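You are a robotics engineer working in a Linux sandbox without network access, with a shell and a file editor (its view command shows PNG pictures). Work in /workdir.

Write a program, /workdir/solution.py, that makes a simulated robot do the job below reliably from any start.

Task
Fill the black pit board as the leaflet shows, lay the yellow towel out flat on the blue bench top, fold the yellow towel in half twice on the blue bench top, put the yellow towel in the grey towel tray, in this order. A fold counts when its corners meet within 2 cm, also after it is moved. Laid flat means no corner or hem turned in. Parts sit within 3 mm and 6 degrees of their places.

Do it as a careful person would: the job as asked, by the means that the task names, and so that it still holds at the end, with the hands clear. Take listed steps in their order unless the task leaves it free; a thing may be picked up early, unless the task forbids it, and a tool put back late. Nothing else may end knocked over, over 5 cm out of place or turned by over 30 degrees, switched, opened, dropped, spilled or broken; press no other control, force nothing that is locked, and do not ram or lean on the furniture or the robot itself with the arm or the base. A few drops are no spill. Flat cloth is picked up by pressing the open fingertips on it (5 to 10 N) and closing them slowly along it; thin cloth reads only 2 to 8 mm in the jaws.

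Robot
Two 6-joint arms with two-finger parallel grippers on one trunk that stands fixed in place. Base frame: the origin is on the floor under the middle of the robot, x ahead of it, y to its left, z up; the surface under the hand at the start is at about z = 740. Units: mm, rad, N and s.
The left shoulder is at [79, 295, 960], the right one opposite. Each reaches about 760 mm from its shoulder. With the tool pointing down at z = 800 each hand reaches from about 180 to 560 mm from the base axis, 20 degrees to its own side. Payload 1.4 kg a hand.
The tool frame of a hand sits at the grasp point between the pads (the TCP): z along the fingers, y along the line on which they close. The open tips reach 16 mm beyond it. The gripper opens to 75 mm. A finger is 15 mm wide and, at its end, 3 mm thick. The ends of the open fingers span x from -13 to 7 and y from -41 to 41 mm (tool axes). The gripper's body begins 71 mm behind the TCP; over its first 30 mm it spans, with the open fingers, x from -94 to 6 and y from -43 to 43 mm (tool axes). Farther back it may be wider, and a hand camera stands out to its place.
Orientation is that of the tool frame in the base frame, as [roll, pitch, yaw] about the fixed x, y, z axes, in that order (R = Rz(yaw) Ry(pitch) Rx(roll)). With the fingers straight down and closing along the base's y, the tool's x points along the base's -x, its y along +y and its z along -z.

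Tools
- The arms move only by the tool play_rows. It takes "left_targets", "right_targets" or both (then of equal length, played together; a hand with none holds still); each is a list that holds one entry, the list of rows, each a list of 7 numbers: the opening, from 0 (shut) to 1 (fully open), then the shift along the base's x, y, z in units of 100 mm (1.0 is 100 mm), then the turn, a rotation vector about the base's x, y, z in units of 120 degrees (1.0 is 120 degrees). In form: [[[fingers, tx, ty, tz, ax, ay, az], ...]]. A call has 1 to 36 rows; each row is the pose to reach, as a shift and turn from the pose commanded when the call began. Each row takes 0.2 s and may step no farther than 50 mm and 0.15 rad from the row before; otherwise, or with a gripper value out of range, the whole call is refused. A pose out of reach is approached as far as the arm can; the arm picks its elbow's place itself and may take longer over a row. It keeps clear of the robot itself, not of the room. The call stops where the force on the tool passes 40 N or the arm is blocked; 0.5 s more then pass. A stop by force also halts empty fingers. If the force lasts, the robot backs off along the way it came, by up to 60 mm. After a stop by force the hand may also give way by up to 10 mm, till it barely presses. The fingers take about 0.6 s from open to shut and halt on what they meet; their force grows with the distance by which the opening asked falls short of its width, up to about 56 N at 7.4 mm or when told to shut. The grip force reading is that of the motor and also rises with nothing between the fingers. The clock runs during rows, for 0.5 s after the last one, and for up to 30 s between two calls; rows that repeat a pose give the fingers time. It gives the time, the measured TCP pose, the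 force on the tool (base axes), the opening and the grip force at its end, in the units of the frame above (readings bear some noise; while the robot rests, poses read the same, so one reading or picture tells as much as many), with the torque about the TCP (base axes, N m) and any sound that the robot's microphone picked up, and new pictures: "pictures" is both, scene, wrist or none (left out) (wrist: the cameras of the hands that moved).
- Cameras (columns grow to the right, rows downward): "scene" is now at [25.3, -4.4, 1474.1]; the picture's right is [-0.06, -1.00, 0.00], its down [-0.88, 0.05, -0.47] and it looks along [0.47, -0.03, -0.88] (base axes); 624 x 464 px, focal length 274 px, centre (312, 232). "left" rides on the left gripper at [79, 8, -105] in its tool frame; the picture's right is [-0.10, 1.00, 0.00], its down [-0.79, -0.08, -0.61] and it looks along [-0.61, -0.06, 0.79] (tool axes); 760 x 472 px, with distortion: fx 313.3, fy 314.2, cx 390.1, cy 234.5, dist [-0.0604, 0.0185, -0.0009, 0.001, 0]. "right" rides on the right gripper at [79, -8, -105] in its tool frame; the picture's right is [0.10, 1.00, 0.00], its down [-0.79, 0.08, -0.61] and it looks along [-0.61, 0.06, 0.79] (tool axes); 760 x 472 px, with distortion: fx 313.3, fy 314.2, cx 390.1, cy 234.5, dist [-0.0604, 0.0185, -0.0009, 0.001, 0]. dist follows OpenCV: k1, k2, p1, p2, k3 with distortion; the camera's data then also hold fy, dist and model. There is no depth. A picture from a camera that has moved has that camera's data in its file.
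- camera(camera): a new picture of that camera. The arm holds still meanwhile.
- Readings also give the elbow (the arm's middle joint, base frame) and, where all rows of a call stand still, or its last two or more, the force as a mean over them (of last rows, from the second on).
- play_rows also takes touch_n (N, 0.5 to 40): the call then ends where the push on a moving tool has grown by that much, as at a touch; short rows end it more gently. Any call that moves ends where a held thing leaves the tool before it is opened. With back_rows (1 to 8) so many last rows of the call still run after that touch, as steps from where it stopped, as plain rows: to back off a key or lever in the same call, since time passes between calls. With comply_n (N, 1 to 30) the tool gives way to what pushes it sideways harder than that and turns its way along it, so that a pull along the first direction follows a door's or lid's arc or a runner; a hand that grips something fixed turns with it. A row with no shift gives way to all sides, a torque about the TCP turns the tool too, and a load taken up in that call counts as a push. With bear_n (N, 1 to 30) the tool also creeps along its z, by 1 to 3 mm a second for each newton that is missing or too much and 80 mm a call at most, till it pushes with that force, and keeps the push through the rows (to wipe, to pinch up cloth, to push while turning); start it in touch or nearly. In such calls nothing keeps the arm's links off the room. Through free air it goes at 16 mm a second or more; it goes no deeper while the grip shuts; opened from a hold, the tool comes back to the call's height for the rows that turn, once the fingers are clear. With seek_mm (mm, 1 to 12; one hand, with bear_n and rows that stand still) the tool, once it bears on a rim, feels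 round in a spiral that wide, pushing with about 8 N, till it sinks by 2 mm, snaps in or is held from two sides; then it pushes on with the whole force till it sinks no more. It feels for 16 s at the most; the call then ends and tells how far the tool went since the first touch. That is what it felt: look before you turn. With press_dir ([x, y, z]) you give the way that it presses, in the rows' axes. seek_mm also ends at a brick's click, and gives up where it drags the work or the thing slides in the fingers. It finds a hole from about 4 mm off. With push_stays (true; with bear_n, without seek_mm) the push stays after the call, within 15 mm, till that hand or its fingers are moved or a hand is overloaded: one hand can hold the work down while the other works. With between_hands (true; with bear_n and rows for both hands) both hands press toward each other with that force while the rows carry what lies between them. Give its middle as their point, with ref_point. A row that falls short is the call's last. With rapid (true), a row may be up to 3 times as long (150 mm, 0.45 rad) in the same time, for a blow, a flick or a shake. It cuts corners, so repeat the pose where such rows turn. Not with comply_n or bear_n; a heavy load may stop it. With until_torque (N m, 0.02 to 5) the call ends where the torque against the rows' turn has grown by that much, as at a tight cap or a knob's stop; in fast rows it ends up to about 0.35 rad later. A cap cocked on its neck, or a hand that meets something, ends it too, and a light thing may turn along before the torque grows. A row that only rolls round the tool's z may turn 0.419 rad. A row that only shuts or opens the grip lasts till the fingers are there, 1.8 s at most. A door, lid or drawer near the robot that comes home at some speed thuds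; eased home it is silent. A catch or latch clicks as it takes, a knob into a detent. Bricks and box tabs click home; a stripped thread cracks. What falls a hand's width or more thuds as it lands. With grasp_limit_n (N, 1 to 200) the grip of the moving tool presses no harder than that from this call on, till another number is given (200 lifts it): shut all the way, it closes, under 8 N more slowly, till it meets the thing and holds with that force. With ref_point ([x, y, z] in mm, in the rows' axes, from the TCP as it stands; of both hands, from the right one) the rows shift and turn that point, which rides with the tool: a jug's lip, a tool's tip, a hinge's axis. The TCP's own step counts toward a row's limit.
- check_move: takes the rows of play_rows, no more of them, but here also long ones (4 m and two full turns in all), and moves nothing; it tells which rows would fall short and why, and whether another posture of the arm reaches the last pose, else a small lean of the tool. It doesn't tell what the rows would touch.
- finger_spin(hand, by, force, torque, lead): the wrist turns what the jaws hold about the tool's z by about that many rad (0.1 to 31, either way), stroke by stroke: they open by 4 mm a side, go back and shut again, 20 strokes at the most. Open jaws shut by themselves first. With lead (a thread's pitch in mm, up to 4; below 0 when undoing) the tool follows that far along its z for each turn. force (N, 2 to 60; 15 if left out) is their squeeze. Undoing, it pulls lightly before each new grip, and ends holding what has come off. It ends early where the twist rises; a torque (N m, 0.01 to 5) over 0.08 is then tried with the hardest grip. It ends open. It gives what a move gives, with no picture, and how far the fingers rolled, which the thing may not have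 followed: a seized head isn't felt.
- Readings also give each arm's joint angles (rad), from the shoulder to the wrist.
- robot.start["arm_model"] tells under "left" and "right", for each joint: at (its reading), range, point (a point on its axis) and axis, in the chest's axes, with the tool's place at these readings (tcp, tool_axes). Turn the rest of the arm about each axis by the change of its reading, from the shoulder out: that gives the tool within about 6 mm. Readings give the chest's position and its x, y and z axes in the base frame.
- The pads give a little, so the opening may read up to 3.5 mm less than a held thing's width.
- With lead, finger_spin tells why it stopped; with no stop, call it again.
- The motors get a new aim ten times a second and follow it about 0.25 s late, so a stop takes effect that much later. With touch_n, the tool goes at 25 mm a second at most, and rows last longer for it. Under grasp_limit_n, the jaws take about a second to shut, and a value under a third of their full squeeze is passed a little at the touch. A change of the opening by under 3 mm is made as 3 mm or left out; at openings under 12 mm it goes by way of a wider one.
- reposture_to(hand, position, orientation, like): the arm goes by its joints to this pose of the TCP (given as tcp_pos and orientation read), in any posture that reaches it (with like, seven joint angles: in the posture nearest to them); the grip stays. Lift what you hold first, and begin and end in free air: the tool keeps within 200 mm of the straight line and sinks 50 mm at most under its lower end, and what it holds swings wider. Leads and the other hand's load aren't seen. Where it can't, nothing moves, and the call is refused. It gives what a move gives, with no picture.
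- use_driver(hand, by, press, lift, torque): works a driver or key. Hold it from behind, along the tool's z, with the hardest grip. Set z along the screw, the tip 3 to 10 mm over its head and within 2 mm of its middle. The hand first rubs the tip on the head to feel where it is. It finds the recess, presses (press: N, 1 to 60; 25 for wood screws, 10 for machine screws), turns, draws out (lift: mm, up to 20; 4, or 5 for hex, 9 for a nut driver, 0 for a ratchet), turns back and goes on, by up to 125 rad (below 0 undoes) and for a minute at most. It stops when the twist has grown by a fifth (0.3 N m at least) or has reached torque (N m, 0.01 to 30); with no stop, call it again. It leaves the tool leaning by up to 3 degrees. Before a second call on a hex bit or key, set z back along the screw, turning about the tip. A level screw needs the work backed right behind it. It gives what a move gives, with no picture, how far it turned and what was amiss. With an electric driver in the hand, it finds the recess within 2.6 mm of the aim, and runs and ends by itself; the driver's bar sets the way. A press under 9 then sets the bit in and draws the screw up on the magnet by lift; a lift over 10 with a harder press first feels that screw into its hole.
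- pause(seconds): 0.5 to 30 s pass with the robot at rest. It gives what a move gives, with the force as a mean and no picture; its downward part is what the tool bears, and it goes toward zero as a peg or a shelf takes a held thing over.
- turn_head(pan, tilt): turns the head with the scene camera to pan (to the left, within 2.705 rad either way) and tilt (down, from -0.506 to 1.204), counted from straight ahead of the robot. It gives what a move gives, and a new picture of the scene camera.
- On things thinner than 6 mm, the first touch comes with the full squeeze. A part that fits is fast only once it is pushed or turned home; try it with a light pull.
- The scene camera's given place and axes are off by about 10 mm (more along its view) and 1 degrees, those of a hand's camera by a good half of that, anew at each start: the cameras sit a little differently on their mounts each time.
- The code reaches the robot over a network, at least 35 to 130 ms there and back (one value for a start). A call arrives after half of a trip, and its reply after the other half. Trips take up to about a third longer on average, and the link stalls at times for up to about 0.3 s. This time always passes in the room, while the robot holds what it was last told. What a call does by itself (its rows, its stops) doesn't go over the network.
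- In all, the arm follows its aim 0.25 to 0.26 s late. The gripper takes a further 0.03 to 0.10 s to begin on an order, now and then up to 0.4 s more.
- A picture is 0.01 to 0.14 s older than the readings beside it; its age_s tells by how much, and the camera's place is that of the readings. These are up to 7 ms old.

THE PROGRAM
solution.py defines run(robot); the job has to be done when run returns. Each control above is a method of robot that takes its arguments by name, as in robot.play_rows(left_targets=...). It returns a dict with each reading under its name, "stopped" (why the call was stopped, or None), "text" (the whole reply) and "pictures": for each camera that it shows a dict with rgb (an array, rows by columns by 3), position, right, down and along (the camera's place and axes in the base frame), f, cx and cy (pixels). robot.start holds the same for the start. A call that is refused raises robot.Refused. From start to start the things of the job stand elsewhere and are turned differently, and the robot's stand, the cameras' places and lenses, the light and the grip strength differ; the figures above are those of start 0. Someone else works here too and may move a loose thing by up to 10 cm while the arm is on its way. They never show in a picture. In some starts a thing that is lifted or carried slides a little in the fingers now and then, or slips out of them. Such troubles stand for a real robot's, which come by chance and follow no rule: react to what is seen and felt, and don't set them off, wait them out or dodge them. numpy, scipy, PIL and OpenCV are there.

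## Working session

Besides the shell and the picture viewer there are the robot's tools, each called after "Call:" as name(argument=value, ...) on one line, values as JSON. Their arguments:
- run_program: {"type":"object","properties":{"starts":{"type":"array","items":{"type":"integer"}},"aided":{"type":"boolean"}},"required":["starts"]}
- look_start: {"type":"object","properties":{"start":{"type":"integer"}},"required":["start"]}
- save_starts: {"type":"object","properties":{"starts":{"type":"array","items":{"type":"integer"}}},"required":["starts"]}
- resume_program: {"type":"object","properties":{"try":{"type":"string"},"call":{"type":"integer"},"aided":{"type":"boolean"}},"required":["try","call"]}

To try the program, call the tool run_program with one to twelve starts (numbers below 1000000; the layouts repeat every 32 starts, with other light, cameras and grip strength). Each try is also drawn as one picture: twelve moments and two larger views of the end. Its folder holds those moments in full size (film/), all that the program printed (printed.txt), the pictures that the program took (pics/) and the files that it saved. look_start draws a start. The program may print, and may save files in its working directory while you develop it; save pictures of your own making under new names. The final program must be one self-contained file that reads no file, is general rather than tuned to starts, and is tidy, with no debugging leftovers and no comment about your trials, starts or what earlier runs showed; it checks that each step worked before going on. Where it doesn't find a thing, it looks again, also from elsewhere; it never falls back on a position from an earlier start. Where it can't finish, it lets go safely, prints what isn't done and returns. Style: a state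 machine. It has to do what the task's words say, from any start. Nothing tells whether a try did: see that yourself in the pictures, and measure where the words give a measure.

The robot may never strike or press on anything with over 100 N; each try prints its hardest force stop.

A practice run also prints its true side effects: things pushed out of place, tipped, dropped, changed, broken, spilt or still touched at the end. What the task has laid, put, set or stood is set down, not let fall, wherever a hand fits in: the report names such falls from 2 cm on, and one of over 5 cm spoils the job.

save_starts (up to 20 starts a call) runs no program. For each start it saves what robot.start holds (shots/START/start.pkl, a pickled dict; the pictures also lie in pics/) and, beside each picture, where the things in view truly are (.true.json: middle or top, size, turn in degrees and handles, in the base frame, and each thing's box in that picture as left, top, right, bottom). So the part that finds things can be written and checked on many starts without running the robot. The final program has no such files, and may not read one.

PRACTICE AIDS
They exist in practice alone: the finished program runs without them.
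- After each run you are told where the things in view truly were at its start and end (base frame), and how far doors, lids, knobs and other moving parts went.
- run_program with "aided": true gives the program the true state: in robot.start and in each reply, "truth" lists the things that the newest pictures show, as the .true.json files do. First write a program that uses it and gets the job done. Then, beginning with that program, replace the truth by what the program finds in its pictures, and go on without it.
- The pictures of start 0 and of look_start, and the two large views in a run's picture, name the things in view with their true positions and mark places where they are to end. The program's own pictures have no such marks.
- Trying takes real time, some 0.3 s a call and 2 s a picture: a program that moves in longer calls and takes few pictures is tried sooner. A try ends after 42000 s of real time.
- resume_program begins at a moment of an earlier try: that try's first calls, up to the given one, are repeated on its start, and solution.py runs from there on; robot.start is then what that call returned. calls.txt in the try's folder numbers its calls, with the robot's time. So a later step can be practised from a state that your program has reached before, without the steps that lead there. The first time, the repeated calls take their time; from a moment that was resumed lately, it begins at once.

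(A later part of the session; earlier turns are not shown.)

```bash
cd /workdir; cat src/80_towel.py
```

```text
# ---------------------------------------------------------------- handling the towel

CORNER = Manner(opening=33, lean=30, bite=(1.5, 11), release=36, skew=45, twist=60, skid=0.2)
MIDLINE = Manner(opening=40, lean=20, bite=(1.5, 6.8), release=24, sight=180, twist=6)
END = Manner(opening=44, lean=25, bite=(5.8, 12), release=26, swept=8, rolls=(9, 9))
STACK = Manner(opening=56, lean=15, bite=(6.5, 20), release=34, swept=16, rolls=(15, 32))
WALL = Manner(opening=36, lean=10, bite=(0.8, 8), release=24, twist=6)

# Paths of the fingertips, as (distance still to go, height), on which hanging cloth is drawn out without tucking under.
SHEET_LAYING = ((340, 298), (290, 272), (200, 200), (90, 95), (25, 32), (0, 14))
STRIP_LAYING = ((225, 165), (175, 143), (130, 128), (85, 98), (45, 55), (20, 20), (0, 14))
STACK_LAYING = ((125, 175), (92, 139), (42, 99), (8, 54), (0, 28))

Place = collections.namedtuple("Place", "cost middle turn")


def square(middle, turn, side=SHEET):
    """A square's corners, anticlockwise from the near left one."""
    return middle + side / 2 * np.array([[-1, 1, 0], [-1, -1, 0], [1, -1, 0], [1, 1, 0]]) @ rz(turn).T


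def is_flat(towel):
    sides = norm(sides_of(towel.quad()), axis=1)
    return towel.area > 0.955 * SHEET**2 and towel.flaw() < 12 and abs(sides - SHEET).max() < 18


def is_strip(towel):
    sides = norm(sides_of(towel.quad()), axis=1) - np.array([1, 0.5, 1, 0.5]) * SHEET
    return 0.48 < towel.area / SHEET**2 < 0.535 and towel.flaw() < 13 and abs(sides).max() < 16


def is_stack(towel):
    sides = norm(sides_of(towel.quad()), axis=1)
    return 0.245 < towel.area / SHEET**2 < 0.3 and towel.flaw() < 14 and 135 < sides.min() < sides.max() < 172


def lies_in(tray, towel):
    return (abs(apply(inv(tray.T), towel.rim)[:, :2]) < [122, 117]).all()


class Folder:
    """Plans the two folds and the way into the tray.

    The first fold leaves a strip with its open side towards the robot. The second carries one end of the strip over
    to the other: to the left for the way 1, to the right for -1. The stack is then taken by that open side, where
    the jaws keep its four layers from shifting.
    """

    def __init__(self, stroker):
        self.stroker, self.scene, self.arms = stroker, stroker.scene, stroker.arms

    def first_fold(self, sheet, setback, way):
        """The Route for lifting the sheet by its midline and laying it down, its hems so far behind the near one."""
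        strokes, share = {}, 24 / SHEET
        for hand, (near, far) in (("left", (0, 3)), ("right", (1, 2))):
            start, end = ((1 - share) * sheet[k] + share * sheet[k ^ 1] for k in (near, far))
            ahead = unit(end - start)
            middle, goal = (start + end) / 2 - (11 + 2 * way * SIDE[hand]) * ahead, start + (setback + 131) * ahead
            points = [middle + s * ahead + UP * z for s, z in ((0, 0), (-45, 95), (-90, 165))]
            points += [goal - s * ahead + UP * z for s, z in STRIP_LAYING]
            strokes[self.arms[hand]] = [Stop(point + UP * 2, bearing(ahead) + math.pi / 2) for point in points]
        return self.stroker.plan(strokes, MIDLINE)

    def second_fold(self, strip, way):
        """The Route for carrying one end of the strip over onto the other."""
        lead, other = ((strip[1] + strip[2]) / 2, (strip[0] + strip[3]) / 2)[::way]
        along = unit(other - lead)
        stops = scoop(lead, -along, END)
        start, goal = at_height(stops[1].point, BENCH), other - 43 * along + 4 * unit(strip[0] - strip[3])
        for angle in np.radians([35, 70, 110, 145, 180]):
            point = start + (goal - start) * (1 - math.cos(angle)) / 2 + UP * (7 + 100 * math.sin(angle) + 4.5 * angle)
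            stops.append(Stop(point, stops[0].heading, min(rad(55), 0.4 * angle)))
        return cheapest(self.stroker.plan({arm: stops}, END) for arm in self.arms.values())

    def stowing(self, stack, way):
        """The Route for lifting the stack by its open side, near its corners, and laying it into the tray."""
        corner, nose = stack[:2][::way]
        outward = unit(np.cross(sides_of(stack)[0], UP))
        taking = scoop(corner + 57 * unit(nose - corner), outward, STACK)
        start, choices = at_height(taking[1].point, BENCH), []
        taking += [Stop(start - s * outward + UP * z, taking[0].heading, rad(-42)) for s, z in ((0, 75), (45, 140))]
        middle, turn = self.scene.tray.spot()
        for quarter, askew, roll in itertools.product((-1, 0, 1), (0, -15, 15), (50, 63, 38)):
            swing = wrap(turn - bearing(outward), math.pi / 2) + quarter * math.pi / 2 + rad(askew)
            goal, heading = middle + rz(swing) @ (start - stack.mean(0)), taking[0].heading + swing
            laying = [Stop(goal - s * rz(swing) @ outward + UP * z, heading, rad(-roll)) for s, z in STACK_LAYING]
            halfway = at_height((taking[-1].point + laying[0].point) / 2, BENCH + 185)
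            stops = taking + [Stop(halfway, heading - swing / 2, rad(-roll))] + laying
            choices += [(abs(swing) + abs(askew) / 30 + abs(roll - 50) / 25, {arm: stops}) for arm in self.arms.values()]
        return self.stroker.best_plan(choices, STACK)

    def finishing(self, strip, way):
        """What the second fold and the way into the tray cost together."""
        fold, middle = self.second_fold(strip, way), (strip + strip[[1, 0, 3, 2]]) / 2
        kept = np.array([1, 0, 0, 1])[:, None] == (way > 0)
        stow = fold and self.stowing(np.where(kept, strip, middle), way)
        return fold.cost + stow.cost if stow else math.inf

    def scheme(self, sheet):
        """The best (cost, setback, way) for folding a sheet that lies flat, or None."""
        ahead, choices = unit(sheet[3] + sheet[2] - sheet[1] - sheet[0]), []
        for setback, way in itertools.product((0, 37, 74, 111, 148), (-1, 1)):
            hems = (sheet[0] + sheet[1]) / 2 + setback * ahead
            choices.append((abs(hems[0] - 330) / 80 + 0.3 * (way > 0), setback, way))

        def effort(choice):
            _, setback, way = choice
            later = self.finishing(sheet[[0, 1, 1, 0]] + np.outer([0, 0, 150, 150], ahead) + setback * ahead, way)
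            first = later < math.inf and self.first_fold(sheet, setback, way)
            return (first.cost + later) / 3 if first else math.inf

        return least_costly(choices, effort)


class Spreader:
    """Makes room for the towel and lays it out flat."""

    def __init__(self, folder):
        self.folder, self.stroker, self.scene, self.arms = folder, folder.stroker, folder.scene, folder.arms
        self.mover, self.rig = self.stroker.mover, self.stroker.rig

    def places(self):
        """Places with room for the spread towel, the best first."""
        ground, found, distinct = Ground(self.scene, self.scene.things(self.scene.heap)), [], []
        middles = np.array([[x, y, BENCH] for x in range(345, 500, 10) for y in range(-250, 251, 10)], float)
        for turn in np.radians(range(-30, 31, 10)):
            room = ground.room(middles, turn, SHEET, SHEET)
            runway = ground.room(middles + 50 * level(turn), turn, SHEET, SHEET)
            costs = abs(middles - [400, 0, BENCH]) @ [0.01, 0.006, 0] + abs(turn) * 2
            costs += np.maximum(0, 35 - room) / 10 + np.maximum(0, 10 - runway) / 40
            found += [Place(cost, middle, turn) for cost, middle in zip(costs[room > 14], middles[room > 14])]
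        for place in sorted(found, key=lambda place: place.cost):
            unlike = (norm(place.middle - other.middle) + 100 * abs(place.turn - other.turn) for other in distinct)
            if len(distinct) < 6 and all(difference > 35 for difference in unlike):
                distinct.append(place)
        return distinct

    def choose_place(self):
        """The best place from which the arms can also fold the towel and put it away, or None."""
        best = least_costly(self.places(), lambda place: (self.folder.scheme(square(*place[1:])) or [math.inf])[0] / 2)
        return best and Place(*best)

    def make_room(self):
        """The best place for the spread towel, and the shift by which the tray has to make way for that."""
        tray, choices = self.scene.tray, []
        home, others = tray.T, Ground(self.scene, self.scene.things(tray))
        try:
            for shift in [np.array([x, y, 0.0]) for x in (0, 30, 60, -60, -120) for y in range(0, -121, -30)]:
                tray.T = shifted(home, shift)
                if not shift.any() or others.room(*tray.spot(), 226, 216) > 0:
                    effort = 2.5 * shift.any() + abs(shift) @ [0.02, 0.008, 0]
                    choices += [(place.cost + effort, shift) for place in self.places()[:1]]
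            for _, shift in sorted(choices, key=lambda choice: choice[0]):
                tray.T = home
                if not shift.any() or self.tray_slide(shift):
                    tray.T = shifted(home, shift)
                    place = self.choose_place()
                    if place:
                        return place, shift
        finally:
            tray.T = home
        raise Trouble("there is no room to spread the towel")

    def tray_slide(self, shift):
        """The Route for sliding the tray by one of its walls, or None."""
        (middle, turn), choices = self.scene.tray.spot(), []
        for k, half in enumerate((111.5, 106.5, 111.5, 106.5)):
            outward = turn + k * math.pi / 2
            point = middle + half * level(outward) + UP * 9
            stops = [Stop(point + share * shift, outward + math.pi / 2) for share in (0, 0.5, 1)]
            choices += [(0, {arm: stops}) for arm in self.arms.values()]
        return self.stroker.best_plan(choices, WALL, (self.scene.tray,))

    def slide_tray(self, shift):
        """Take the tray by a wall and slide it over the bench."""
        route = self.tray_slide(shift)
        if not route:
            raise Trouble("the tray is out of reach")
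        ((arm, path),) = route.paths.items()
        arm.opening = WALL.opening
        self.mover.travel(arm, shifted(path[0], UP * 45), margin=20)
        for height in (22, 6, 0):
            self.rig.settle({arm: shifted(path[0], UP * height)}, tries=1, speed=0.3)
        self.stroker.pinching = route.paths
        self.rig.grip({arm: 0})
        if arm.width > WALL.bite[0]:
            self.rig.straight({arm: shifted(arm.true(arm.aim), shift)}, 0.25, rest=1)
        self.stroker.release(WALL.release)

    def spreading(self, left, right, place):
        """The Route for taking two tips of the rim, letting the towel hang and drawing it out on its place."""
        holds = {"left": self.scene.towel.hold(left), "right": self.scene.towel.hold(right)}
        start, chord = (holds["left"].point + holds["right"].point) / 2, holds["right"].point - holds["left"].point
        swing, taut = wrap(place.turn - math.pi / 2 - bearing(chord)), SHEET / 2 - 20
        near = place.middle - (SHEET / 2 - 20) * level(place.turn)
        laying = [near + back * level(place.turn) + UP * z for back, z in SHEET_LAYING]
        half = min(norm(chord) / 2, taut)
        keys = [(start + UP * 110, 0, half)]
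        keys += [(at_height((start + laying[0]) / 2, BENCH + 230), swing / 2, (half + taut) / 2 - 8)]
        keys += [(middle, swing, taut) for middle in laying]
        strokes = {}
        for hand, hold in holds.items():
            across = SIDE[hand] * -unit(chord)
            strokes[self.arms[hand]] = [hold] + [Stop(m + h * rz(a) @ across, hold.heading + a) for m, a, h in keys]
        route = abs(swing) < rad(125) and self.stroker.plan(strokes, CORNER)
        return route and Route(route.cost + abs(swing), route.paths)

    def spread(self, place):
        """Lay the towel out by two corners of a hem; tells whether any were within reach."""
        hems = self.scene.towel.hems()
        for doubt, a, b in hems[:4]:
            route = doubt < hems[0][0] + 1.5 and cheapest(self.spreading(*ends, place) for ends in ((a, b), (b, a)))
            if route:
                paths = self.stroker.pinch(route.paths, CORNER)
                self.stroker.carry({arm: path[:3] for arm, path in paths.items()}, 0.6, rest=2)
                self.stroker.carry({arm: path[3:] for arm, path in paths.items()}, 0.5)
                self.stroker.release(CORNER.release)
                return True
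        return False

    def drag(self, pulls):
        """Pull the towel in the best of some ways, each given as (cost, index on the rim, point to pull it to)."""
        towel, choices = self.scene.towel, []
        for cost, k, goal in pulls:
            hold, pull = towel.hold(k), unit(goal - towel.rim[k])
            swing = np.clip(wrap(bearing(-pull) - hold.heading), -1, 1) * (towel.depth(goal) < 0)
            points = [hold.point + UP * 45, (hold.point + goal) / 2 + UP * 55, goal - 35 * pull + UP * 22, goal + UP * 14]
            stops = [hold] + [Stop(p, hold.heading + s * swing) for p, s in zip(points, (0, 0.6, 1, 1))]
            choices += [(cost, {arm: stops}) for arm in self.arms.values()]
        route = self.stroker.best_plan(choices, CORNER)
        if not route:
            raise Trouble("the towel is out of reach")
        self.stroker.carry(self.stroker.pinch(route.paths, CORNER), 0.5)
        self.stroker.release(CORNER.release)

    def uncover(self, part, attempt):
        """Turn the towel's rim back from a part; if the part has not been seen, from each side in turn."""
        towel = self.scene.towel
        if not towel:
            raise Trouble(f"the {part.name} is nowhere to be seen")
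        spot = towel.middle + 150 * level(attempt * rad(170)) if part.T is None else part.spot()[0]
        aside = 70 * unit(towel.middle - spot) + UP * 22
        distances = norm(towel.rim - spot, axis=1)
        self.drag([(distances[k] / 12, k, towel.rim[k] + aside) for k in np.argsort(distances)[:80:4]])

    def draw_near(self, place):
        """Pull the towel by a hem's nearer end to the near side of its place."""
        towel = self.scene.towel
        ends = [min(hem[1:], key=lambda k: towel.rim[k, 0]) for hem in towel.hems()[:1]]
        tips = [(norm(towel.rim[k] - place.middle + [150, 0, 0]) / 50 + 8 * (k not in ends), k) for k in towel.tips()]
        goals = [((70 - y) / 80, place.middle + rz(place.turn) @ [-115, y, 0]) for y in (70, 30, -10)]
        self.drag([(cost + surcharge, k, goal) for (cost, k), (surcharge, goal) in itertools.product(tips, goals)])
```

```bash
cd /workdir; cat src/90_job.py; cat src/47_towel_sight.py
```

```text
# ---------------------------------------------------------------- the job as a state machine

SETBACKS_ALLOWED = 16
LAYINGS_ALLOWED = 14
UNCOVERINGS_ALLOWED = 5
MISHAPS = (Trouble, ArithmeticError, LookupError, ValueError, cv2.error)


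class Job:
    """Each state does one step and gives the state that follows; the next one begins by checking that step."""

    def __init__(self, robot):
        self.rig, self.scene = Rig(robot), Scene()
        self.mover = Mover(self.rig, self.scene)
        self.handler, self.stroker = Handler(self.mover), Stroker(self.mover)
        self.folder = Folder(self.stroker)
        self.spreader = Spreader(self.folder)
        self.arms = self.rig.arms
        self.stage = self.get_ready
        self.setbacks = self.uncoverings = self.layings = self.folds = 0
        self.part = self.tray_home = self.way = None
        self.stowed = False

    def run(self):
        state = self.stage
        while state:
            try:
                state = state()
            except MISHAPS as mishap:
                print(f"Setback: {mishap}.")
                self.setbacks += 1
                state = self.recover if self.setbacks <= SETBACKS_ALLOWED else self.give_up

    def must_find(self, view, thing):
        fit = self.scene.find(view, thing, least=0.5)
        if not fit:
            raise Trouble(f"the {thing.name} is not to be seen")
        return fit.T

    def survey(self):
        """Look at all things from the head."""
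        self.mover.park()
        scene, view = self.scene, self.rig.head_view()
        if scene.board.T is None:
            scene.board.T = self.must_find(view, scene.board)
        else:
            seen = scene.find(view, scene.board, scene.board.spot()[0], least=0.5)
            if seen and norm(seen.T[:2, 3] - scene.board.T[:2, 3]) > 10:
                scene.board.T = seen.T
        scene.find_leaflet(view)
        scene.find_towel(view)
        scene.tray.T = self.must_find(view, scene.tray)
        scene.glimpse(view, [part for part in scene.parts if part.seat is None])

    def align_head(self):
        """Correct the head camera's pose by the bench top and the robot's deck."""
        self.rig.head_error = np.eye(4)
        view = self.rig.head_view()
        self.rig.head_error = inv(view.T) @ self.scene.find_bench(view)

    def get_ready(self):
        self.mover.park()
        self.rig.call("turn_head", pan=0.04 * self.setbacks * (-1) ** self.setbacks, tilt=1.05)
        for arm in self.arms.values():
            find_mount(self.rig, arm)
        self.scene.board.T = None
        self.align_head()
        self.survey()
        return self.calibrate_arms

    def calibrate_arms(self):
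        for hand in ("right", "left"):
            arm = self.arms[hand]
            calibrate(arm, board_sightings(self.mover, arm), self.scene.board)
            self.mover.travel(arm, parked(hand), rest=0)
        self.stage = self.find_part
        return self.stage

    def find_part(self):
        self.part = next((part for part in self.scene.parts if part.seat is None), None)
        if not self.part:
            return self.check_board
        found = self.handler.locate(self.part, self.handler.picker(self.part))
        if (not found or self.handler.is_covered(self.part)) and self.uncoverings < UNCOVERINGS_ALLOWED:
            return self.uncover_part
        return self.seat_part if found else self.give_up

    def uncover_part(self):
        self.uncoverings += 1
        self.spreader.uncover(self.part, self.uncoverings)
        self.survey()
        return self.find_part

    def seat_part(self):
        self.handler.seat(self.handler.fetch(self.part))
        return self.find_part

    def check_board(self):
        for part in self.handler.astray(self.scene.seated()):
            part.seat = part.T = None
        if len(self.scene.seated()) < len(self.scene.parts):
            self.stage = self.find_part
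            raise Trouble("a part is not in its place")
        self.stage = self.finish if self.stowed else self.see_towel
        return self.stage

    def see_towel(self):
        """Check the last step by the towel's shape, and choose the next."""
        self.survey()
        towel = self.scene.towel
        if not towel:
            raise Trouble("the towel is not to be seen")
        if self.folds == 2 and is_stack(towel):
            return self.put_tray_back if lies_in(self.scene.tray, towel) else self.stow
        if self.folds == 1 and is_strip(towel):
            return self.fold_again
        self.folds = 0
        return self.fold if is_flat(towel) and self.folder.scheme(towel.quad()) else self.lay_out

    def lay_out(self):
        self.layings += 1
        if self.layings > LAYINGS_ALLOWED:
            return self.give_up
        place, shift = self.spreader.make_room()
        if shift.any():
            self.tray_home = self.scene.tray.spot()[0] if self.tray_home is None else self.tray_home
            self.spreader.slide_tray(shift)
        elif not self.spreader.spread(place):
            self.spreader.draw_near(place)
        return self.see_towel

    def fold(self):
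        sheet = self.scene.towel.quad()
        _, setback, self.way = self.folder.scheme(sheet)
        self.stroker.stroke(self.folder.first_fold(sheet, setback, self.way), MIDLINE)
        self.folds = 1
        return self.see_towel

    def fold_again(self):
        strip = self.scene.towel.quad()
        costs = {way: self.folder.finishing(strip, way) + 2 * (way != self.way) for way in (1, -1)}
        self.way = min(costs, key=costs.get)
        self.folds = 1 if costs[self.way] < math.inf else 0
        self.stroker.stroke(self.folds and self.folder.second_fold(strip, self.way), END)
        self.folds = 2
        return self.see_towel

    def stow(self):
        route = self.folder.stowing(self.scene.towel.quad(), self.way)
        self.folds = 2 if route else 0
        self.stroker.stroke(route, STACK)
        return self.see_towel

    def put_tray_back(self):
        shift = np.zeros(3) if self.tray_home is None else self.tray_home - self.scene.tray.spot()[0]
        if norm(shift) > 20:
            self.spreader.slide_tray(shift)
            return self.see_towel
        self.stowed = True
        return self.check_board

    def finish(self):
        self.mover.park()
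        print("The board is filled, and the folded towel lies in the tray.")

    def recover(self):
        """Put down what the hands hold, look at everything anew and take up the stage again."""
        self.free_hands()
        if self.stage not in (self.get_ready, self.see_towel):
            self.survey()
        return self.stage

    def free_hands(self):
        self.stroker.set_down()
        for arm in self.arms.values():
            if arm.held and arm.width < arm.held.width - 5:
                arm.held = None
        holding = [arm for arm in self.arms.values() if arm.held]
        if len(holding) == 2:
            self.rig.grip({holding[0]: holding[0].held.width + 2 * PLAY}, grasp_limit_n=200)
            holding.pop(0).held = None
        for arm in holding:
            self.handler.put_aside(arm)
        self.rig.grip({arm: 50 for arm in self.arms.values()}, grasp_limit_n=200)

    def give_up(self):
        """Let go safely and tell what is left."""
        for step in (self.free_hands, self.mover.park):
            try:
                step()
            except MISHAPS as mishap:
                print(f"Could not get clear: {mishap}.")
        undone = [f"the {part.name} is not on the board" for part in self.scene.parts if part.seat is None]
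        undone += ["the towel is not folded twice"] * (self.folds < 2)
        undone += ["the towel is not in the tray, or the tray is not back in its place"] * (not self.stowed)
        print(f"Not done: {'; '.join(undone or ['the last check'])}.")


def run(robot):
    Job(robot).run()
# ---------------------------------------------------------------- seeing the towel

SHEET = 296.0
PACE = 2.0

Stop = collections.namedtuple("Stop", "point heading roll", defaults=(0.0,))


def yellow(view):
    """How much each pixel looks like the towel, from 0 to 1."""
    red, blue = view.tones[..., 1], view.tones[..., 2]
    return np.clip((-blue - 0.15) / 0.5, 0, 1) * (red > -0.15) * (red < 0.2 - 0.3 * blue)


def area(polygon):
    return cv2.contourArea(polygon[:, :2].astype(np.float32))


class Patch:
    """The rim of the towel as a picture shows it: evenly spaced points, with the cloth to their left."""

    def __init__(self, ring):
        ring = ring[:: 1 if cv2.contourArea(ring[:, :2].astype(np.float32), True) > 0 else -1]
        ring = gaussian_filter1d(ring, 1.5, axis=0, mode="wrap")
        run = np.r_[0, np.cumsum(norm(np.roll(ring, -1, 0) - ring, axis=1))]
        s = np.arange(0, run[-1], PACE)
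        self.rim = np.c_[np.interp(s, run[:-1], ring[:, 0]), np.interp(s, run[:-1], ring[:, 1]), np.full(len(s), BENCH)]
        self.area = area(self.rim)
        moments = cv2.moments(self.rim[:, :2].astype(np.float32))
        self.middle = np.array([moments["m10"] / moments["m00"], moments["m01"] / moments["m00"], BENCH])

    @staticmethod
    def seen(view, low, high, z=BENCH + 4, cell=1.5):
        """The largest yellow patch within a rectangle, or None."""
        plan = Plan(view, low, high, z, cell)
        mask = ((plan.of(yellow(view).astype(np.float32)) > 0.5) & plan.seen).astype(np.uint8)
        mask = cv2.morphologyEx(mask, cv2.MORPH_OPEN, np.ones((3, 3)))
        rings = cv2.findContours(mask, cv2.RETR_EXTERNAL, cv2.CHAIN_APPROX_NONE)[0]
        ring = max((plan.points[ring[:, 0, 1], ring[:, 0, 0]] for ring in rings), key=area, default=None)
        return Patch(ring) if ring is not None and area(ring) > 2500 else None

    def depth(self, point):
        """How far a point lies inside the rim."""
        return cv2.pointPolygonTest(self.rim[:, :2].astype(np.float32), (float(point[0]), float(point[1])), True)

    def turns(self, near, far):
        """How far the rim turns to the left at each point, judged by the stretches from near to far on both sides."""
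        near, far = int(near / PACE), int(far / PACE)
        before = np.roll(self.rim, near, 0) - np.roll(self.rim, far, 0)
        after = np.roll(self.rim, -far, 0) - np.roll(self.rim, -near, 0)
        return np.arctan2(np.cross(before, after)[:, 2], (before * after).sum(1))

    def tips(self):
        """The indices of the rim's pointed places."""
        turns = self.turns(0, 16)
        return np.flatnonzero((turns == maximum_filter1d(turns, 15, mode="wrap")) & (turns > rad(40)))

    def hold(self, k):
        """The Stop for pinching the cloth just inside a point of its rim, with the jaws closing along the rim."""
        inward = unit(np.cross(UP, self.rim[(k + 11) % len(self.rim)] - self.rim[k - 11]))
        return Stop(self.rim[k] + 17 * inward + UP * 2, bearing(inward))

    def hems(self):
        """Stretches of the rim that may be a whole hem, as (doubt, first index, last index), the likeliest first."""
        sharp, bends, choices = self.turns(0, 12), self.turns(0, 22), []
        for a, b in itertools.permutations(self.tips(), 2):
            stretch = np.arange(a, a + (b - a) % len(self.rim)) % len(self.rim)
            length, chord = len(stretch) * PACE, self.rim[b] - self.rim[a]
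            if 120 < norm(chord) < SHEET + 15 and length < 1.5 * SHEET:
                doubt = abs(length - SHEET + 12) / 30 + (length - norm(chord)) / 60
                doubt += 6 * (bends[stretch[12:-12]] ** 2).mean() + 4 * np.maximum(0, rad(75) - sharp[[a, b]]).sum()
                choices.append((doubt + 1.5 * (1 - unit(chord) @ level(rad(-45))), a, b))
        return sorted(choices)

    def quad(self):
        """The corners, anticlockwise from the near left one, at which four straight sides fitted to the rim meet."""
        box = np.c_[cv2.boxPoints(cv2.minAreaRect(self.rim[:, :2].astype(np.float32))), np.full(4, BENCH)]
        box = np.array(sorted(box, key=lambda corner: bearing(corner - self.middle)))
        along, across = side_offsets(self.rim, box)
        lines = []
        for k in range(4):
            own = (abs(across).argmin(0) == k) & (abs(along[k] - 0.5) < 0.44)
            points = self.rim[own] if own.sum() > 4 else box[[k, (k + 1) % 4]]
            dx, dy, x, y = cv2.fitLine(points[:, :2].astype(np.float32), cv2.DIST_L2, 0, 0.01, 0.01).ravel()
            lines.append(np.cross([x, y, 1], [x + dx, y + dy, 1]))
        meets = np.cross(np.roll(lines, 1, 0), lines)
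        corners = np.c_[meets[:, :2] / meets[:, 2:], np.full(4, BENCH)]
        return np.roll(corners, -unit(sides_of(corners))[:, 1].argmin(), 0)

    def flaw(self):
        """How far the rim and its four straight sides lie apart at the most."""
        corners = self.quad()
        return max(abs(side_offsets(self.rim, corners)[1].min(0)).max(), *(-self.depth(c) for c in corners))


def sides_of(corners):
    return np.roll(corners, -1, 0) - corners


def side_offsets(points, corners):
    """For each side of a polygon and each point: its share of the way along that side, and how far it lies inside."""
    sides, reach = sides_of(corners)[:, None], points - corners[:, None]
    return (reach * sides).sum(2) / (sides**2).sum(2), np.cross(unit(sides), reach)[..., 2]
```

```bash
cd /workdir; cat src/50_arms.py; for f in hook common towel_log short lab; do echo "#### $f"; cat dev/$f.py; done
```

```text
# ---------------------------------------------------------------- the arms and their motion

FULL_OPENING = 75.0
JOINT_WEIGHTS = np.array([3.0, 3.0, 2.5, 1.5, 1.0, 0.8])


def finger_points():
    """Points on the left finger's skin, with its pad at y = 0."""
    points = []
    for z in (16, 10, 3, -5, -14, -24, -35, -46, -58, -70):
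        edge, thin = (np.interp(-z, (-16, 2.4, 27, 55), v) for v in ((-5.5, -21, -43, -58), (2, 4.2, 10, 20)))
        thick = np.interp(-z, (-16, 12, 48), (3, 7, 22))
        shares = np.linspace(0, 1, 2 + int((8 - edge) / 14))
        points += [[edge + s * (8 - edge), thin + s * (thick - thin), z, 0] for s in shares]
        points += [[edge, 0, z, 0], [8, 0, z, 0]]
    return np.array(points, float)


FINGER_BALLS = finger_points()
HAND_BALLS = np.array(
    [[x, y, -87, 21] for x in (-78, -44, -10) for y in (-27, 0, 27)]
    + [[-44, 0, -125, 47], [-44, 0, -166, 50], [25, 0, -115, 16], [55, 0, -115, 16], [87, 0, -115, 22]],
    float,
)


def hand_balls(width):
    finger = FINGER_BALLS + [0, width / 2, 0, 0]
    return np.vstack([finger, finger * [1, -1, 1, 1], HAND_BALLS])


def placed(T, balls):
    """Balls, given as rows of x, y, z and radius, moved by T."""
    return np.c_[apply(T, balls[:, :3]), balls[:, 3]]


def gap(balls, things, most=80.0):
    """The least distance between some balls and (solids, pose) pairs."""
    for solids, T in things:
        local = (balls[:, :3] - T[:3, 3]) @ T[:3, :3]
        low, high = (local - balls[:, 3:]).min(0), (local + balls[:, 3:]).max(0)
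        for solid in solids:
            if np.maximum(low - solid.high, solid.low - high).max() < most:
                outside = (local @ solid.planes[:, :3].T + solid.planes[:, 3]).max(1)
                most = min(most, (outside - balls[:, 3]).min())
    return most


def gap_between(balls, others):
    return (cdist(balls[:, :3], others[:, :3]) - balls[:, 3:] - others[:, 3]).min()


def between(A, B, share):
    turn = rotm(share * rotvec(B[:3, :3] @ A[:3, :3].T))
    return pose(A[:3, 3] + share * (B[:3, 3] - A[:3, 3]), turn @ A[:3, :3])


def strides(A, B):
    """How many rows at full speed lie between two poses."""
    d = offset(A, B)
    return max(norm(d[:3]) / 45, norm(d[3:]) / 0.135)


def line(A, B, steps=8):
    return [between(A, B, share) for share in np.linspace(0, 1, steps + 1)[1:]]


class Arm:
    """What an arm reads and was told, how its true pose differs from that, and what it holds."""

    def __init__(self, hand, reply):
        self.hand = hand
        self.offsets, self.sag, self.shift = np.zeros(6), np.full(3, rad(0.3)), np.zeros(3)
        self.mount = CAMERA_MOUNT[hand]
        self.opening, self.held, self.hold = FULL_OPENING, None, None
        self.note(reply)
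        self.aim = self.read

    def note(self, reply):
        turn = Rotation.from_euler("xyz", reply[self.hand + "_orientation"]).as_matrix()
        self.read = pose(reply[self.hand + "_tcp_pos"], turn)
        self.angles = angles_for(self.hand, self.read)
        self.width = reply[self.hand + "_gripper_width"]
        self.force = np.array(reply[self.hand + "_ft_force"])

    def slack(self, angles):
        """How far the true joint angles lie from the ones that are read."""
        return self.offsets + np.r_[0, self.sag * weight_torques(angles), 0, 0]

    def true(self, read):
        angles = angles_for(self.hand, read)
        return shifted(frames(self.hand, angles + self.slack(angles))[-1], self.shift)

    def angles_at(self, T):
        """The joint angles that are read at a true pose."""
        angles = angles_for(self.hand, shifted(T, -self.shift))
        return angles - self.slack(angles - self.slack(angles))

    def reading_at(self, T):
        return frames(self.hand, self.angles_at(T))[-1]

    @property
    def T(self):
        return self.true(self.read)

    def leeway(self, T):
        """How far the joints are from their limits at a true pose (rad)."""
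        angles = self.angles_at(T)
        return min((angles - LOWEST).min(), (HIGHEST - angles).min())

    def distance(self, T):
        """How far the joints have to turn to get to a pose."""
        return norm((self.angles_at(T) - self.angles) * JOINT_WEIGHTS)

    def balls(self, T, width=None, loaded=True):
        """Balls that cover the arm, and what it holds, at a true pose."""
        parts = [hand_balls(max(self.width, self.opening) if width is None else width)]
        if loaded and self.held is not None:
            parts.append(placed(self.hold, self.held.balls))
        base, elbow, wrist = (F[:3, 3] for F in frames(self.hand, angles_for(self.hand, T))[:3])
        links = [[*(elbow + s * (wrist - elbow)), 55] for s in (0, 0.25, 0.5, 0.75, 1)] + [[*(base + elbow) / 2, 55]]
        return np.vstack([placed(T, np.vstack(parts)), links])


class Rig:
    """Plays paths of true tool poses on the robot and takes its pictures."""

    def __init__(self, robot):
        self.robot = robot
        self.arms = {hand: Arm(hand, robot.start) for hand in SIDE}
        self.head_error = np.eye(4)

    def call(self, control, **arguments):
        try:
            reply = getattr(self.robot, control)(**arguments)
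        except self.robot.Refused as refusal:
            raise Trouble(f"the robot refused a move: {refusal}")
        for arm in self.arms.values():
            if arm.hand + "_tcp_pos" in reply:
                arm.note(reply)
        return reply

    def play(self, paths, speed=1.0, rest=0, trust=0.0, **options):
        """Follow paths of equal length in step; tells why the robot stopped short, if it did.

        With trust 1 the rows count from where the arms were read, which takes out their lag.
        """
        nodes = {}
        if any(arm.leeway(T) < -0.15 for arm in paths for T in paths[arm]):
            raise Trouble("a pose is out of reach")
        for arm, path in paths.items():
            arm.aim = between(arm.aim, arm.read, trust)
            nodes[arm] = [arm.aim] + [arm.reading_at(T) for T in path]
        lengths = np.max([[strides(A, B) for A, B in zip(n, n[1:])] for n in nodes.values()], axis=0)
        run = np.r_[0, np.cumsum(lengths + 1e-6)]
        count = max(1, math.ceil(run[-1] / speed - 0.01))
        marks = np.linspace(0, 1, count + 1)[1:]
        if count > 2:
            marks = np.cumsum(np.r_[0.5, np.ones(count - 1), 0.5]) / count
        places = np.interp(np.r_[marks, np.ones(rest)] * run[-1], run, np.arange(len(run)))
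        rows = {arm: [pose_along(n, place) for place in places] for arm, n in nodes.items()}
        for first in range(0, len(places), 36):
            stopped = self.send({arm: r[first : first + 36] for arm, r in rows.items()}, **options)
            if stopped:
                return stopped
        return None

    def send(self, rows, openings=None, **options):
        for arm, poses in rows.items():
            widths = openings[arm] if openings else [arm.opening] * len(poses)
            options[arm.hand + "_targets"] = [[as_row(arm.aim, T, w) for T, w in zip(poses, widths)]]
        stopped = self.call("play_rows", pictures="none", **options)["stopped"]
        for arm, poses in rows.items():
            arm.aim = arm.read if stopped else poses[-1]
        return stopped

    def straight(self, goals, speed=1.0, **options):
        return self.play({arm: line(arm.true(arm.aim), T) for arm, T in goals.items()}, speed, **options)

    def settle(self, goals, within=1.0, tries=3, speed=0.5):
        """Go straight to nearby poses and correct the lag of the soft joints."""
        for _ in range(tries):
            if all(norm(offset(arm.T, T) * [1, 1, 1, 60, 60, 60]) < within for arm, T in goals.items()):
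                return
            if self.play({arm: line(arm.T, T) for arm, T in goals.items()}, speed, trust=1.0):
                raise Trouble("the arm met something")

    def grip(self, openings, rows=1, **options):
        """Set the jaws, in so many even steps."""
        steps = {arm: np.linspace(arm.opening, width, rows + 1)[1:] for arm, width in openings.items()}
        for arm, width in openings.items():
            arm.opening = width
        return self.send({arm: [arm.aim] * rows for arm in openings}, steps, **options)

    def press(self, arms, force, rows, **options):
        """Creep down till the hands bear with a force; the aims are unknown until they lift again."""
        return self.send({arm: [arm.aim] * rows for arm in arms}, bear_n=force, press_dir=[0, 0, -1], **options)

    def ease_off(self, arm):
        """Take the load off a hand that presses, till it begins to rise."""
        height = arm.T[2, 3]
        for _ in range(6):
            if arm.T[2, 3] < height + 1:
                self.send({arm: [shifted(arm.aim, UP * 8)]})
        arm.aim = arm.read

    def lift(self, arms, height):
        """Raise hands that press on something, and take the aims from where they come to rest."""
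        starts = {arm: arm.true(arm.aim) for arm in arms}
        stopped = self.play({arm: [within_reach(arm, T, shifted(T, UP * height))] for arm, T in starts.items()}, 0.4)
        for arm in arms:
            arm.aim = arm.read
        return stopped

    def hand_view(self, arm):
        picture = self.call("camera", camera=arm.hand)["pictures"][arm.hand]
        return View(picture, arm.T @ arm.mount, gripper(arm.T, arm.width))

    def head_view(self):
        picture = self.call("camera", camera="scene")["pictures"]["scene"]
        axes = Rotation.from_matrix(np.array([picture["right"], picture["down"], picture["along"]]).T).as_matrix()
        return View(picture, pose(picture["position"], axes) @ self.head_error)


def within_reach(arm, start, goal):
    """The last pose on the straight line to a goal that the arm can take."""
    return [start, *itertools.takewhile(lambda T: arm.leeway(T) > -0.02, line(start, goal))][-1]


def pose_along(nodes, place):
    k = min(int(place), len(nodes) - 2)
    return between(nodes[k], nodes[k + 1], place - k)


def as_row(start, T, width):
    turn = rotvec(T[:3, :3] @ start[:3, :3].T) / rad(120)
    return [float(v) for v in (min(1, max(0, width / FULL_OPENING)), *(T[:3, 3] - start[:3, 3]) / 100, *turn)]


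def sweep(hand, A, B, steps=None):
    """The poses on the way from A to B when all joints turn evenly."""
    a, b = angles_for(hand, A), angles_for(hand, B)
    steps = steps or max(2, math.ceil(abs(b - a) @ [16, 16, 12, 7, 5, 4]))
    return [frames(hand, a + share * (b - a))[-1] for share in np.linspace(0, 1, steps + 1)[1:]]


def parked(hand):
    """A pose in which the arm hides nothing of the bench from the head."""
    return tool([280, 300 * SIDE[hand], 1300], 0, rad(90))
#### hook
import pickle, time, traceback, os
np.set_printoptions(precision=1, suppress=True, linewidth=200)
_t0=time.time();_LOG=[];_NOW=[0.0];_TRUTH={};_LAST=[None]
def say(*a):
    with open('log.txt','a') as f: f.write(' '.join(map(str,('%4.0f %5.1f #%d'%(time.time()-_t0,_NOW[0],len(_LOG)),*a)))+'\n')
_call=Rig.call
def _logged(self,control,**k):
    r=_call(self,control,**k);_NOW[0]=r.get('time',_NOW[0])
    for t in r.get('truth',[]): _TRUTH.setdefault(t['name'],[]).append(t)
    _LOG.append(1);_LAST[0]=r
    with open('log.pkl','ab') as f: pickle.dump((control,k,r,{h:dict(T=a.T,aim=a.aim,mount=a.mount,width=a.width,hold=a.hold) for h,a in self.arms.items()}),f)
    if r.get('stopped'): say('  stop:',r['stopped'])
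    if 'leant' in r.get('text',''): say('  LEANT:',[l for l in r['text'].split('\n') if 'leant' in l])
    return r
Rig.call=_logged
#### common
START=int(os.getcwd().split('start')[-1].split('_')[0])
NAMES={'socket':'wheel nut socket'}
def truth_of(name,near):
    c=[t for k,v in _TRUTH.items() if k.endswith(name) for t in v[-6:] if 'centre' in t][::-1]
    return min(c,key=lambda t:round(norm(np.array(t['centre'][:2])-near[:2])/20),default=None)
def traced(cls,name,after=None):
    f=getattr(cls,name)
    def g(self,*a,**k):
        t=time.process_time()
        try: r=f(self,*a,**k)
        except Trouble as e: say(name,'TROUBLE',e);raise
        m=after(self,r,*a,**k) if after else ''
        if m is not None: say(name,m)
        return r
    g.__name__=name;setattr(cls,name,g)
def hold_text(arm):
    if arm.held is None: return 'empty'
    return '%s w%.1f hold %s tilt %.1f'%(arm.hand[0],arm.width,arm.hold[:3,3].round(1),np.degrees(np.arctan2(arm.hold[0,2],-arm.hold[2,2])))
def on_board(part):
    b=_TRUTH['black pit board'][-1];B=pose(at_height(b['centre'],BENCH),rz(rad(b['yaw'])));t=truth_of(part.name,apply(B,part.seat[:3,3]))
    return (apply(inv(B),t['centre'])-part.seat[:3,3]).round(1),t['tilt'],b['centre'],b['yaw']
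def seat_note(H,r,arm):
    p=H.scene.seated()[-1];v=H.rig.hand_view(arm);f=H.mover.refit_board(v,reach=0)
    if f: H.scene.board.T=f.T
    H.scene.things()
    return p.name,on_board(p) if _TRUTH else '',f and round(f.share,2),[(q.name[:3],None if s is None else round(s,2)) for q in H.scene.seated() for s in [H.at_home(v,q)]]
traced(Handler,'locate',lambda H,r,p,a:(p.name,r and p.middle().round(),r and _TRUTH and (truth_of(p.name,p.middle()) or {}).get('centre')))
traced(Handler,'confirm',lambda H,r,p,a:None if r else 'FAILED')
traced(Handler,'bring_nearer');traced(Handler,'put_aside')
traced(Handler,'pick',lambda H,r,a,p,s:hold_text(a))
traced(Handler,'hand_over',lambda H,r,g,t,l:hold_text(t))
traced(Handler,'sight_seat',lambda H,r,a:(r,hold_text(a),apply(inv(H.scene.board.T),a.held.T[:3,3]).round(1)))
traced(Handler,'lower',lambda H,r,a,g:(round(r,1),a.force))
traced(Handler,'seat',seat_note);traced(Mover,'find_board',lambda M,r,a:M.scene.board.spot())
_cal=calibrate
def calibrate(a,s,b):
    m=_cal(a,s,b);say('calib',a.hand,norm(m.reshape(-1,6),axis=1),a.shift,b.spot()[0],[p.name for p in _J[0].scene.parts if p.T is None])
_J=[];_ji=Job.__init__
def _init(s,r): _ji(s,r);_J.append(s)
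Job.__init__=_init
traced(Handler,'astray',lambda H,r,p:[q.name for q in r]);traced(Handler,'at_home',lambda H,r,v,p:None if r is None or r>.6 else (p.name,round(r,2)));traced(Job,'recover');traced(Job,'get_ready');traced(Job,'seat_part',lambda J,r:None);traced(Job,'uncover_part')
def print(*a):
    import sys,builtins
    e=sys.exc_info()[1];say('PRINT',*a,traceback.format_exc()[-600:] if e and not isinstance(e,Trouble) else '');builtins.print(*a)
#### towel_log
def corners_now():
    t=_TRUTH['yellow towel'][-1];return np.array(t['own_corners'])+getattr(_J[0],'frame',0),t
def cs():
    if not _TRUTH: return ''
    J=_J[0];c=corners_now()[0];d=cdist(c,c)
    if d.max()<90:
        c=c[np.argsort(c[:,2])];return 'at %s rel %s GAP %.0f flat %.0f'%((c[0]-[0,0,740]).round().astype(int).tolist(),(c[1:]-c[0]).round().astype(int).tolist(),d.max(),cdist(c[:,:2],c[:,:2]).max())
    if np.sort(d,1)[:,1].max()<60:
        P=sorted({tuple(sorted((i,np.argsort(d[i])[1]),key=lambda k:c[k,2])) for i in range(4)},key=lambda p:-c[p[0],1])
        return 'pairs '+' '.join('%s+%s'%((c[a]-[0,0,740]).round().astype(int).tolist(),(c[b]-c[a]).round().astype(int).tolist()) for a,b in P)
    return str((c-[0,0,740]).round().astype(int).tolist())
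def towel_note(label):
    J=_J[0];P=J.scene.towel
    if not P: return say(label,'no towel')
    q=P.quad();m='%s area %.3f sides %s flaw %.0f q01 %s'%(label,P.area/SHEET**2,norm(sides_of(q),axis=1).round().astype(int),P.flaw(),q[:2,:2].round().astype(int).tolist())
    if _TRUTH: m+=' | open %.2f %s'%(corners_now()[1]['lies_open'],cs())
    say(m.replace(', ',','))
def sty(T):
    h=bearing(np.cross(T[:3,1],UP));return '%d/%d/%d'%(round(math.degrees(h)),round(math.degrees(math.asin(T[:3,2]@level(h)))),round(math.degrees(math.asin(T[2,1]))))
def _ends(P): return (apply(P[-1],[0,0,16.2])-[0,0,740]).round().astype(int)
traced(Stroker,'displacement',lambda S,r,a,p,reach:(a.hand[0],r[0][:2],round(float(r[1]),2)))
traced(Stroker,'pinch',lambda S,r,paths,m:([(a.hand[0],_ends(P[:1])[:2],sty(P[0]),sty(P[-1]),a.width,(tips_of(a)-apply(P[1 if m.swept else 0],[0,0,16.2])).round()) for a,P in paths.items()],cs()))
traced(Stroker,'carry',lambda S,r,paths,*a,**k:([(a.hand[0],_ends(P),(a.T[:3,3]-P[-1][:3,3]).round(),a.width) for a,P in paths.items()],cs()))
_rel=Stroker.release
def _release(S,o): say('letgo',[(a.hand[0],_ends([a.T]),a.width) for a in S.pinching],cs());[S.rig.hand_view(a) for a in S.pinching if o==END.release];_rel(S,o)
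Stroker.release=_release
traced(Spreader,'slide_tray',lambda F,r,s:s);traced(Spreader,'draw_near');traced(Spreader,'make_room',lambda F,r:(r[0].middle[:2],round(r[0].turn,1),r[1][:2]))
traced(Job,'see_towel',lambda J,r:towel_note('>'+r.__name__))
#### short
LAYINGS_ALLOWED,SETBACKS_ALLOWED=6,7
if START%2: STACK=STACK._replace(opening=50,swept=22,rolls=(20,45))
_st=Job.stow
def _stow(J):
    _st(J);J.see_towel();a=J.handler.by_nearness(J.scene.towel.middle)[0];room=J.mover.room(a)
    for T in J.mover.viewpoints(a,J.scene.towel.middle-[40,0,0],(200,260,330),leans=(30,45,60)):
        if room(T)>25: J.mover.travel(a,T);J.rig.hand_view(a);break
    J.LAST=True;return J.put_tray_back
_stow.__name__='stow';Job.stow=_stow
_lo=Job.lay_out
def _lay(J): return None if getattr(J,'LAST',0) else _lo(J)
_lay.__name__='lay_out';Job.lay_out=_lay
if START in (323,328,340,342,347):
    _spr=Spreader.spread
    Spreader.spread=lambda P,place: P.scene.towel.area>0.5*SHEET**2 and _spr(P,place)
#### lab
def run(robot):
  try:
    G=globals();G['robot']=robot
    q=open('/workdir/dev/queue.txt').read().split('\n');open('/workdir/dev/queue.txt','w').write('\n'.join(q[1:]));G['LINE']=q[0];say('LINE',LINE)
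    exec(compile(open('/workdir/dev/variant.py').read(),'variant','exec'),G)
  except Exception: say(traceback.format_exc())
def restore(run,folds=0,way=None):
    global J,F,S,K,L,R
    st=pickle.load(open(f'/workdir/runs/{run}/state.pkl','rb'));J=Job(robot);F=J.folder;S=J.scene;K=F.stroker;L,R=J.arms['left'],J.arms['right']
    for h,d in st['arms'].items(): J.arms[h].__dict__.update(d);J.arms[h].opening=J.arms[h].width
    J.rig.head_error,S.bench.T,S.board.T,J.frame=st['head'],st['bench'],st['board'],st['frame'];J.folds,J.way=folds,way;J.stage=J.see_towel
def seated(*names):
    for p in S.parts:
        if any(n in p.name for n in names): p.seat=pose(p.seats[0])
def seat(name):
    J.survey();p=[p for p in S.parts if name in p.name][0];J.handler.inspect(p,J.handler.picker(p));J.handler.seat(J.handler.fetch(p))
def steps(n):
    for _ in range(n):
        s=J.see_towel()
        if s==J.put_tray_back: break
        s()
    else: J.see_towel()
    peek(J.handler.by_nearness(S.towel.middle)[0],S.towel.middle-[40,0,0])
def peek(a,target):
    room=J.mover.room(a)
    for T in J.mover.viewpoints(a,target,(200,260,330),leans=(30,45,60)):
        if room(T)>25: J.rig.play({a:J.mover.way(a,T,20)},rest=1,trust=.5);return J.rig.hand_view(a)
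```

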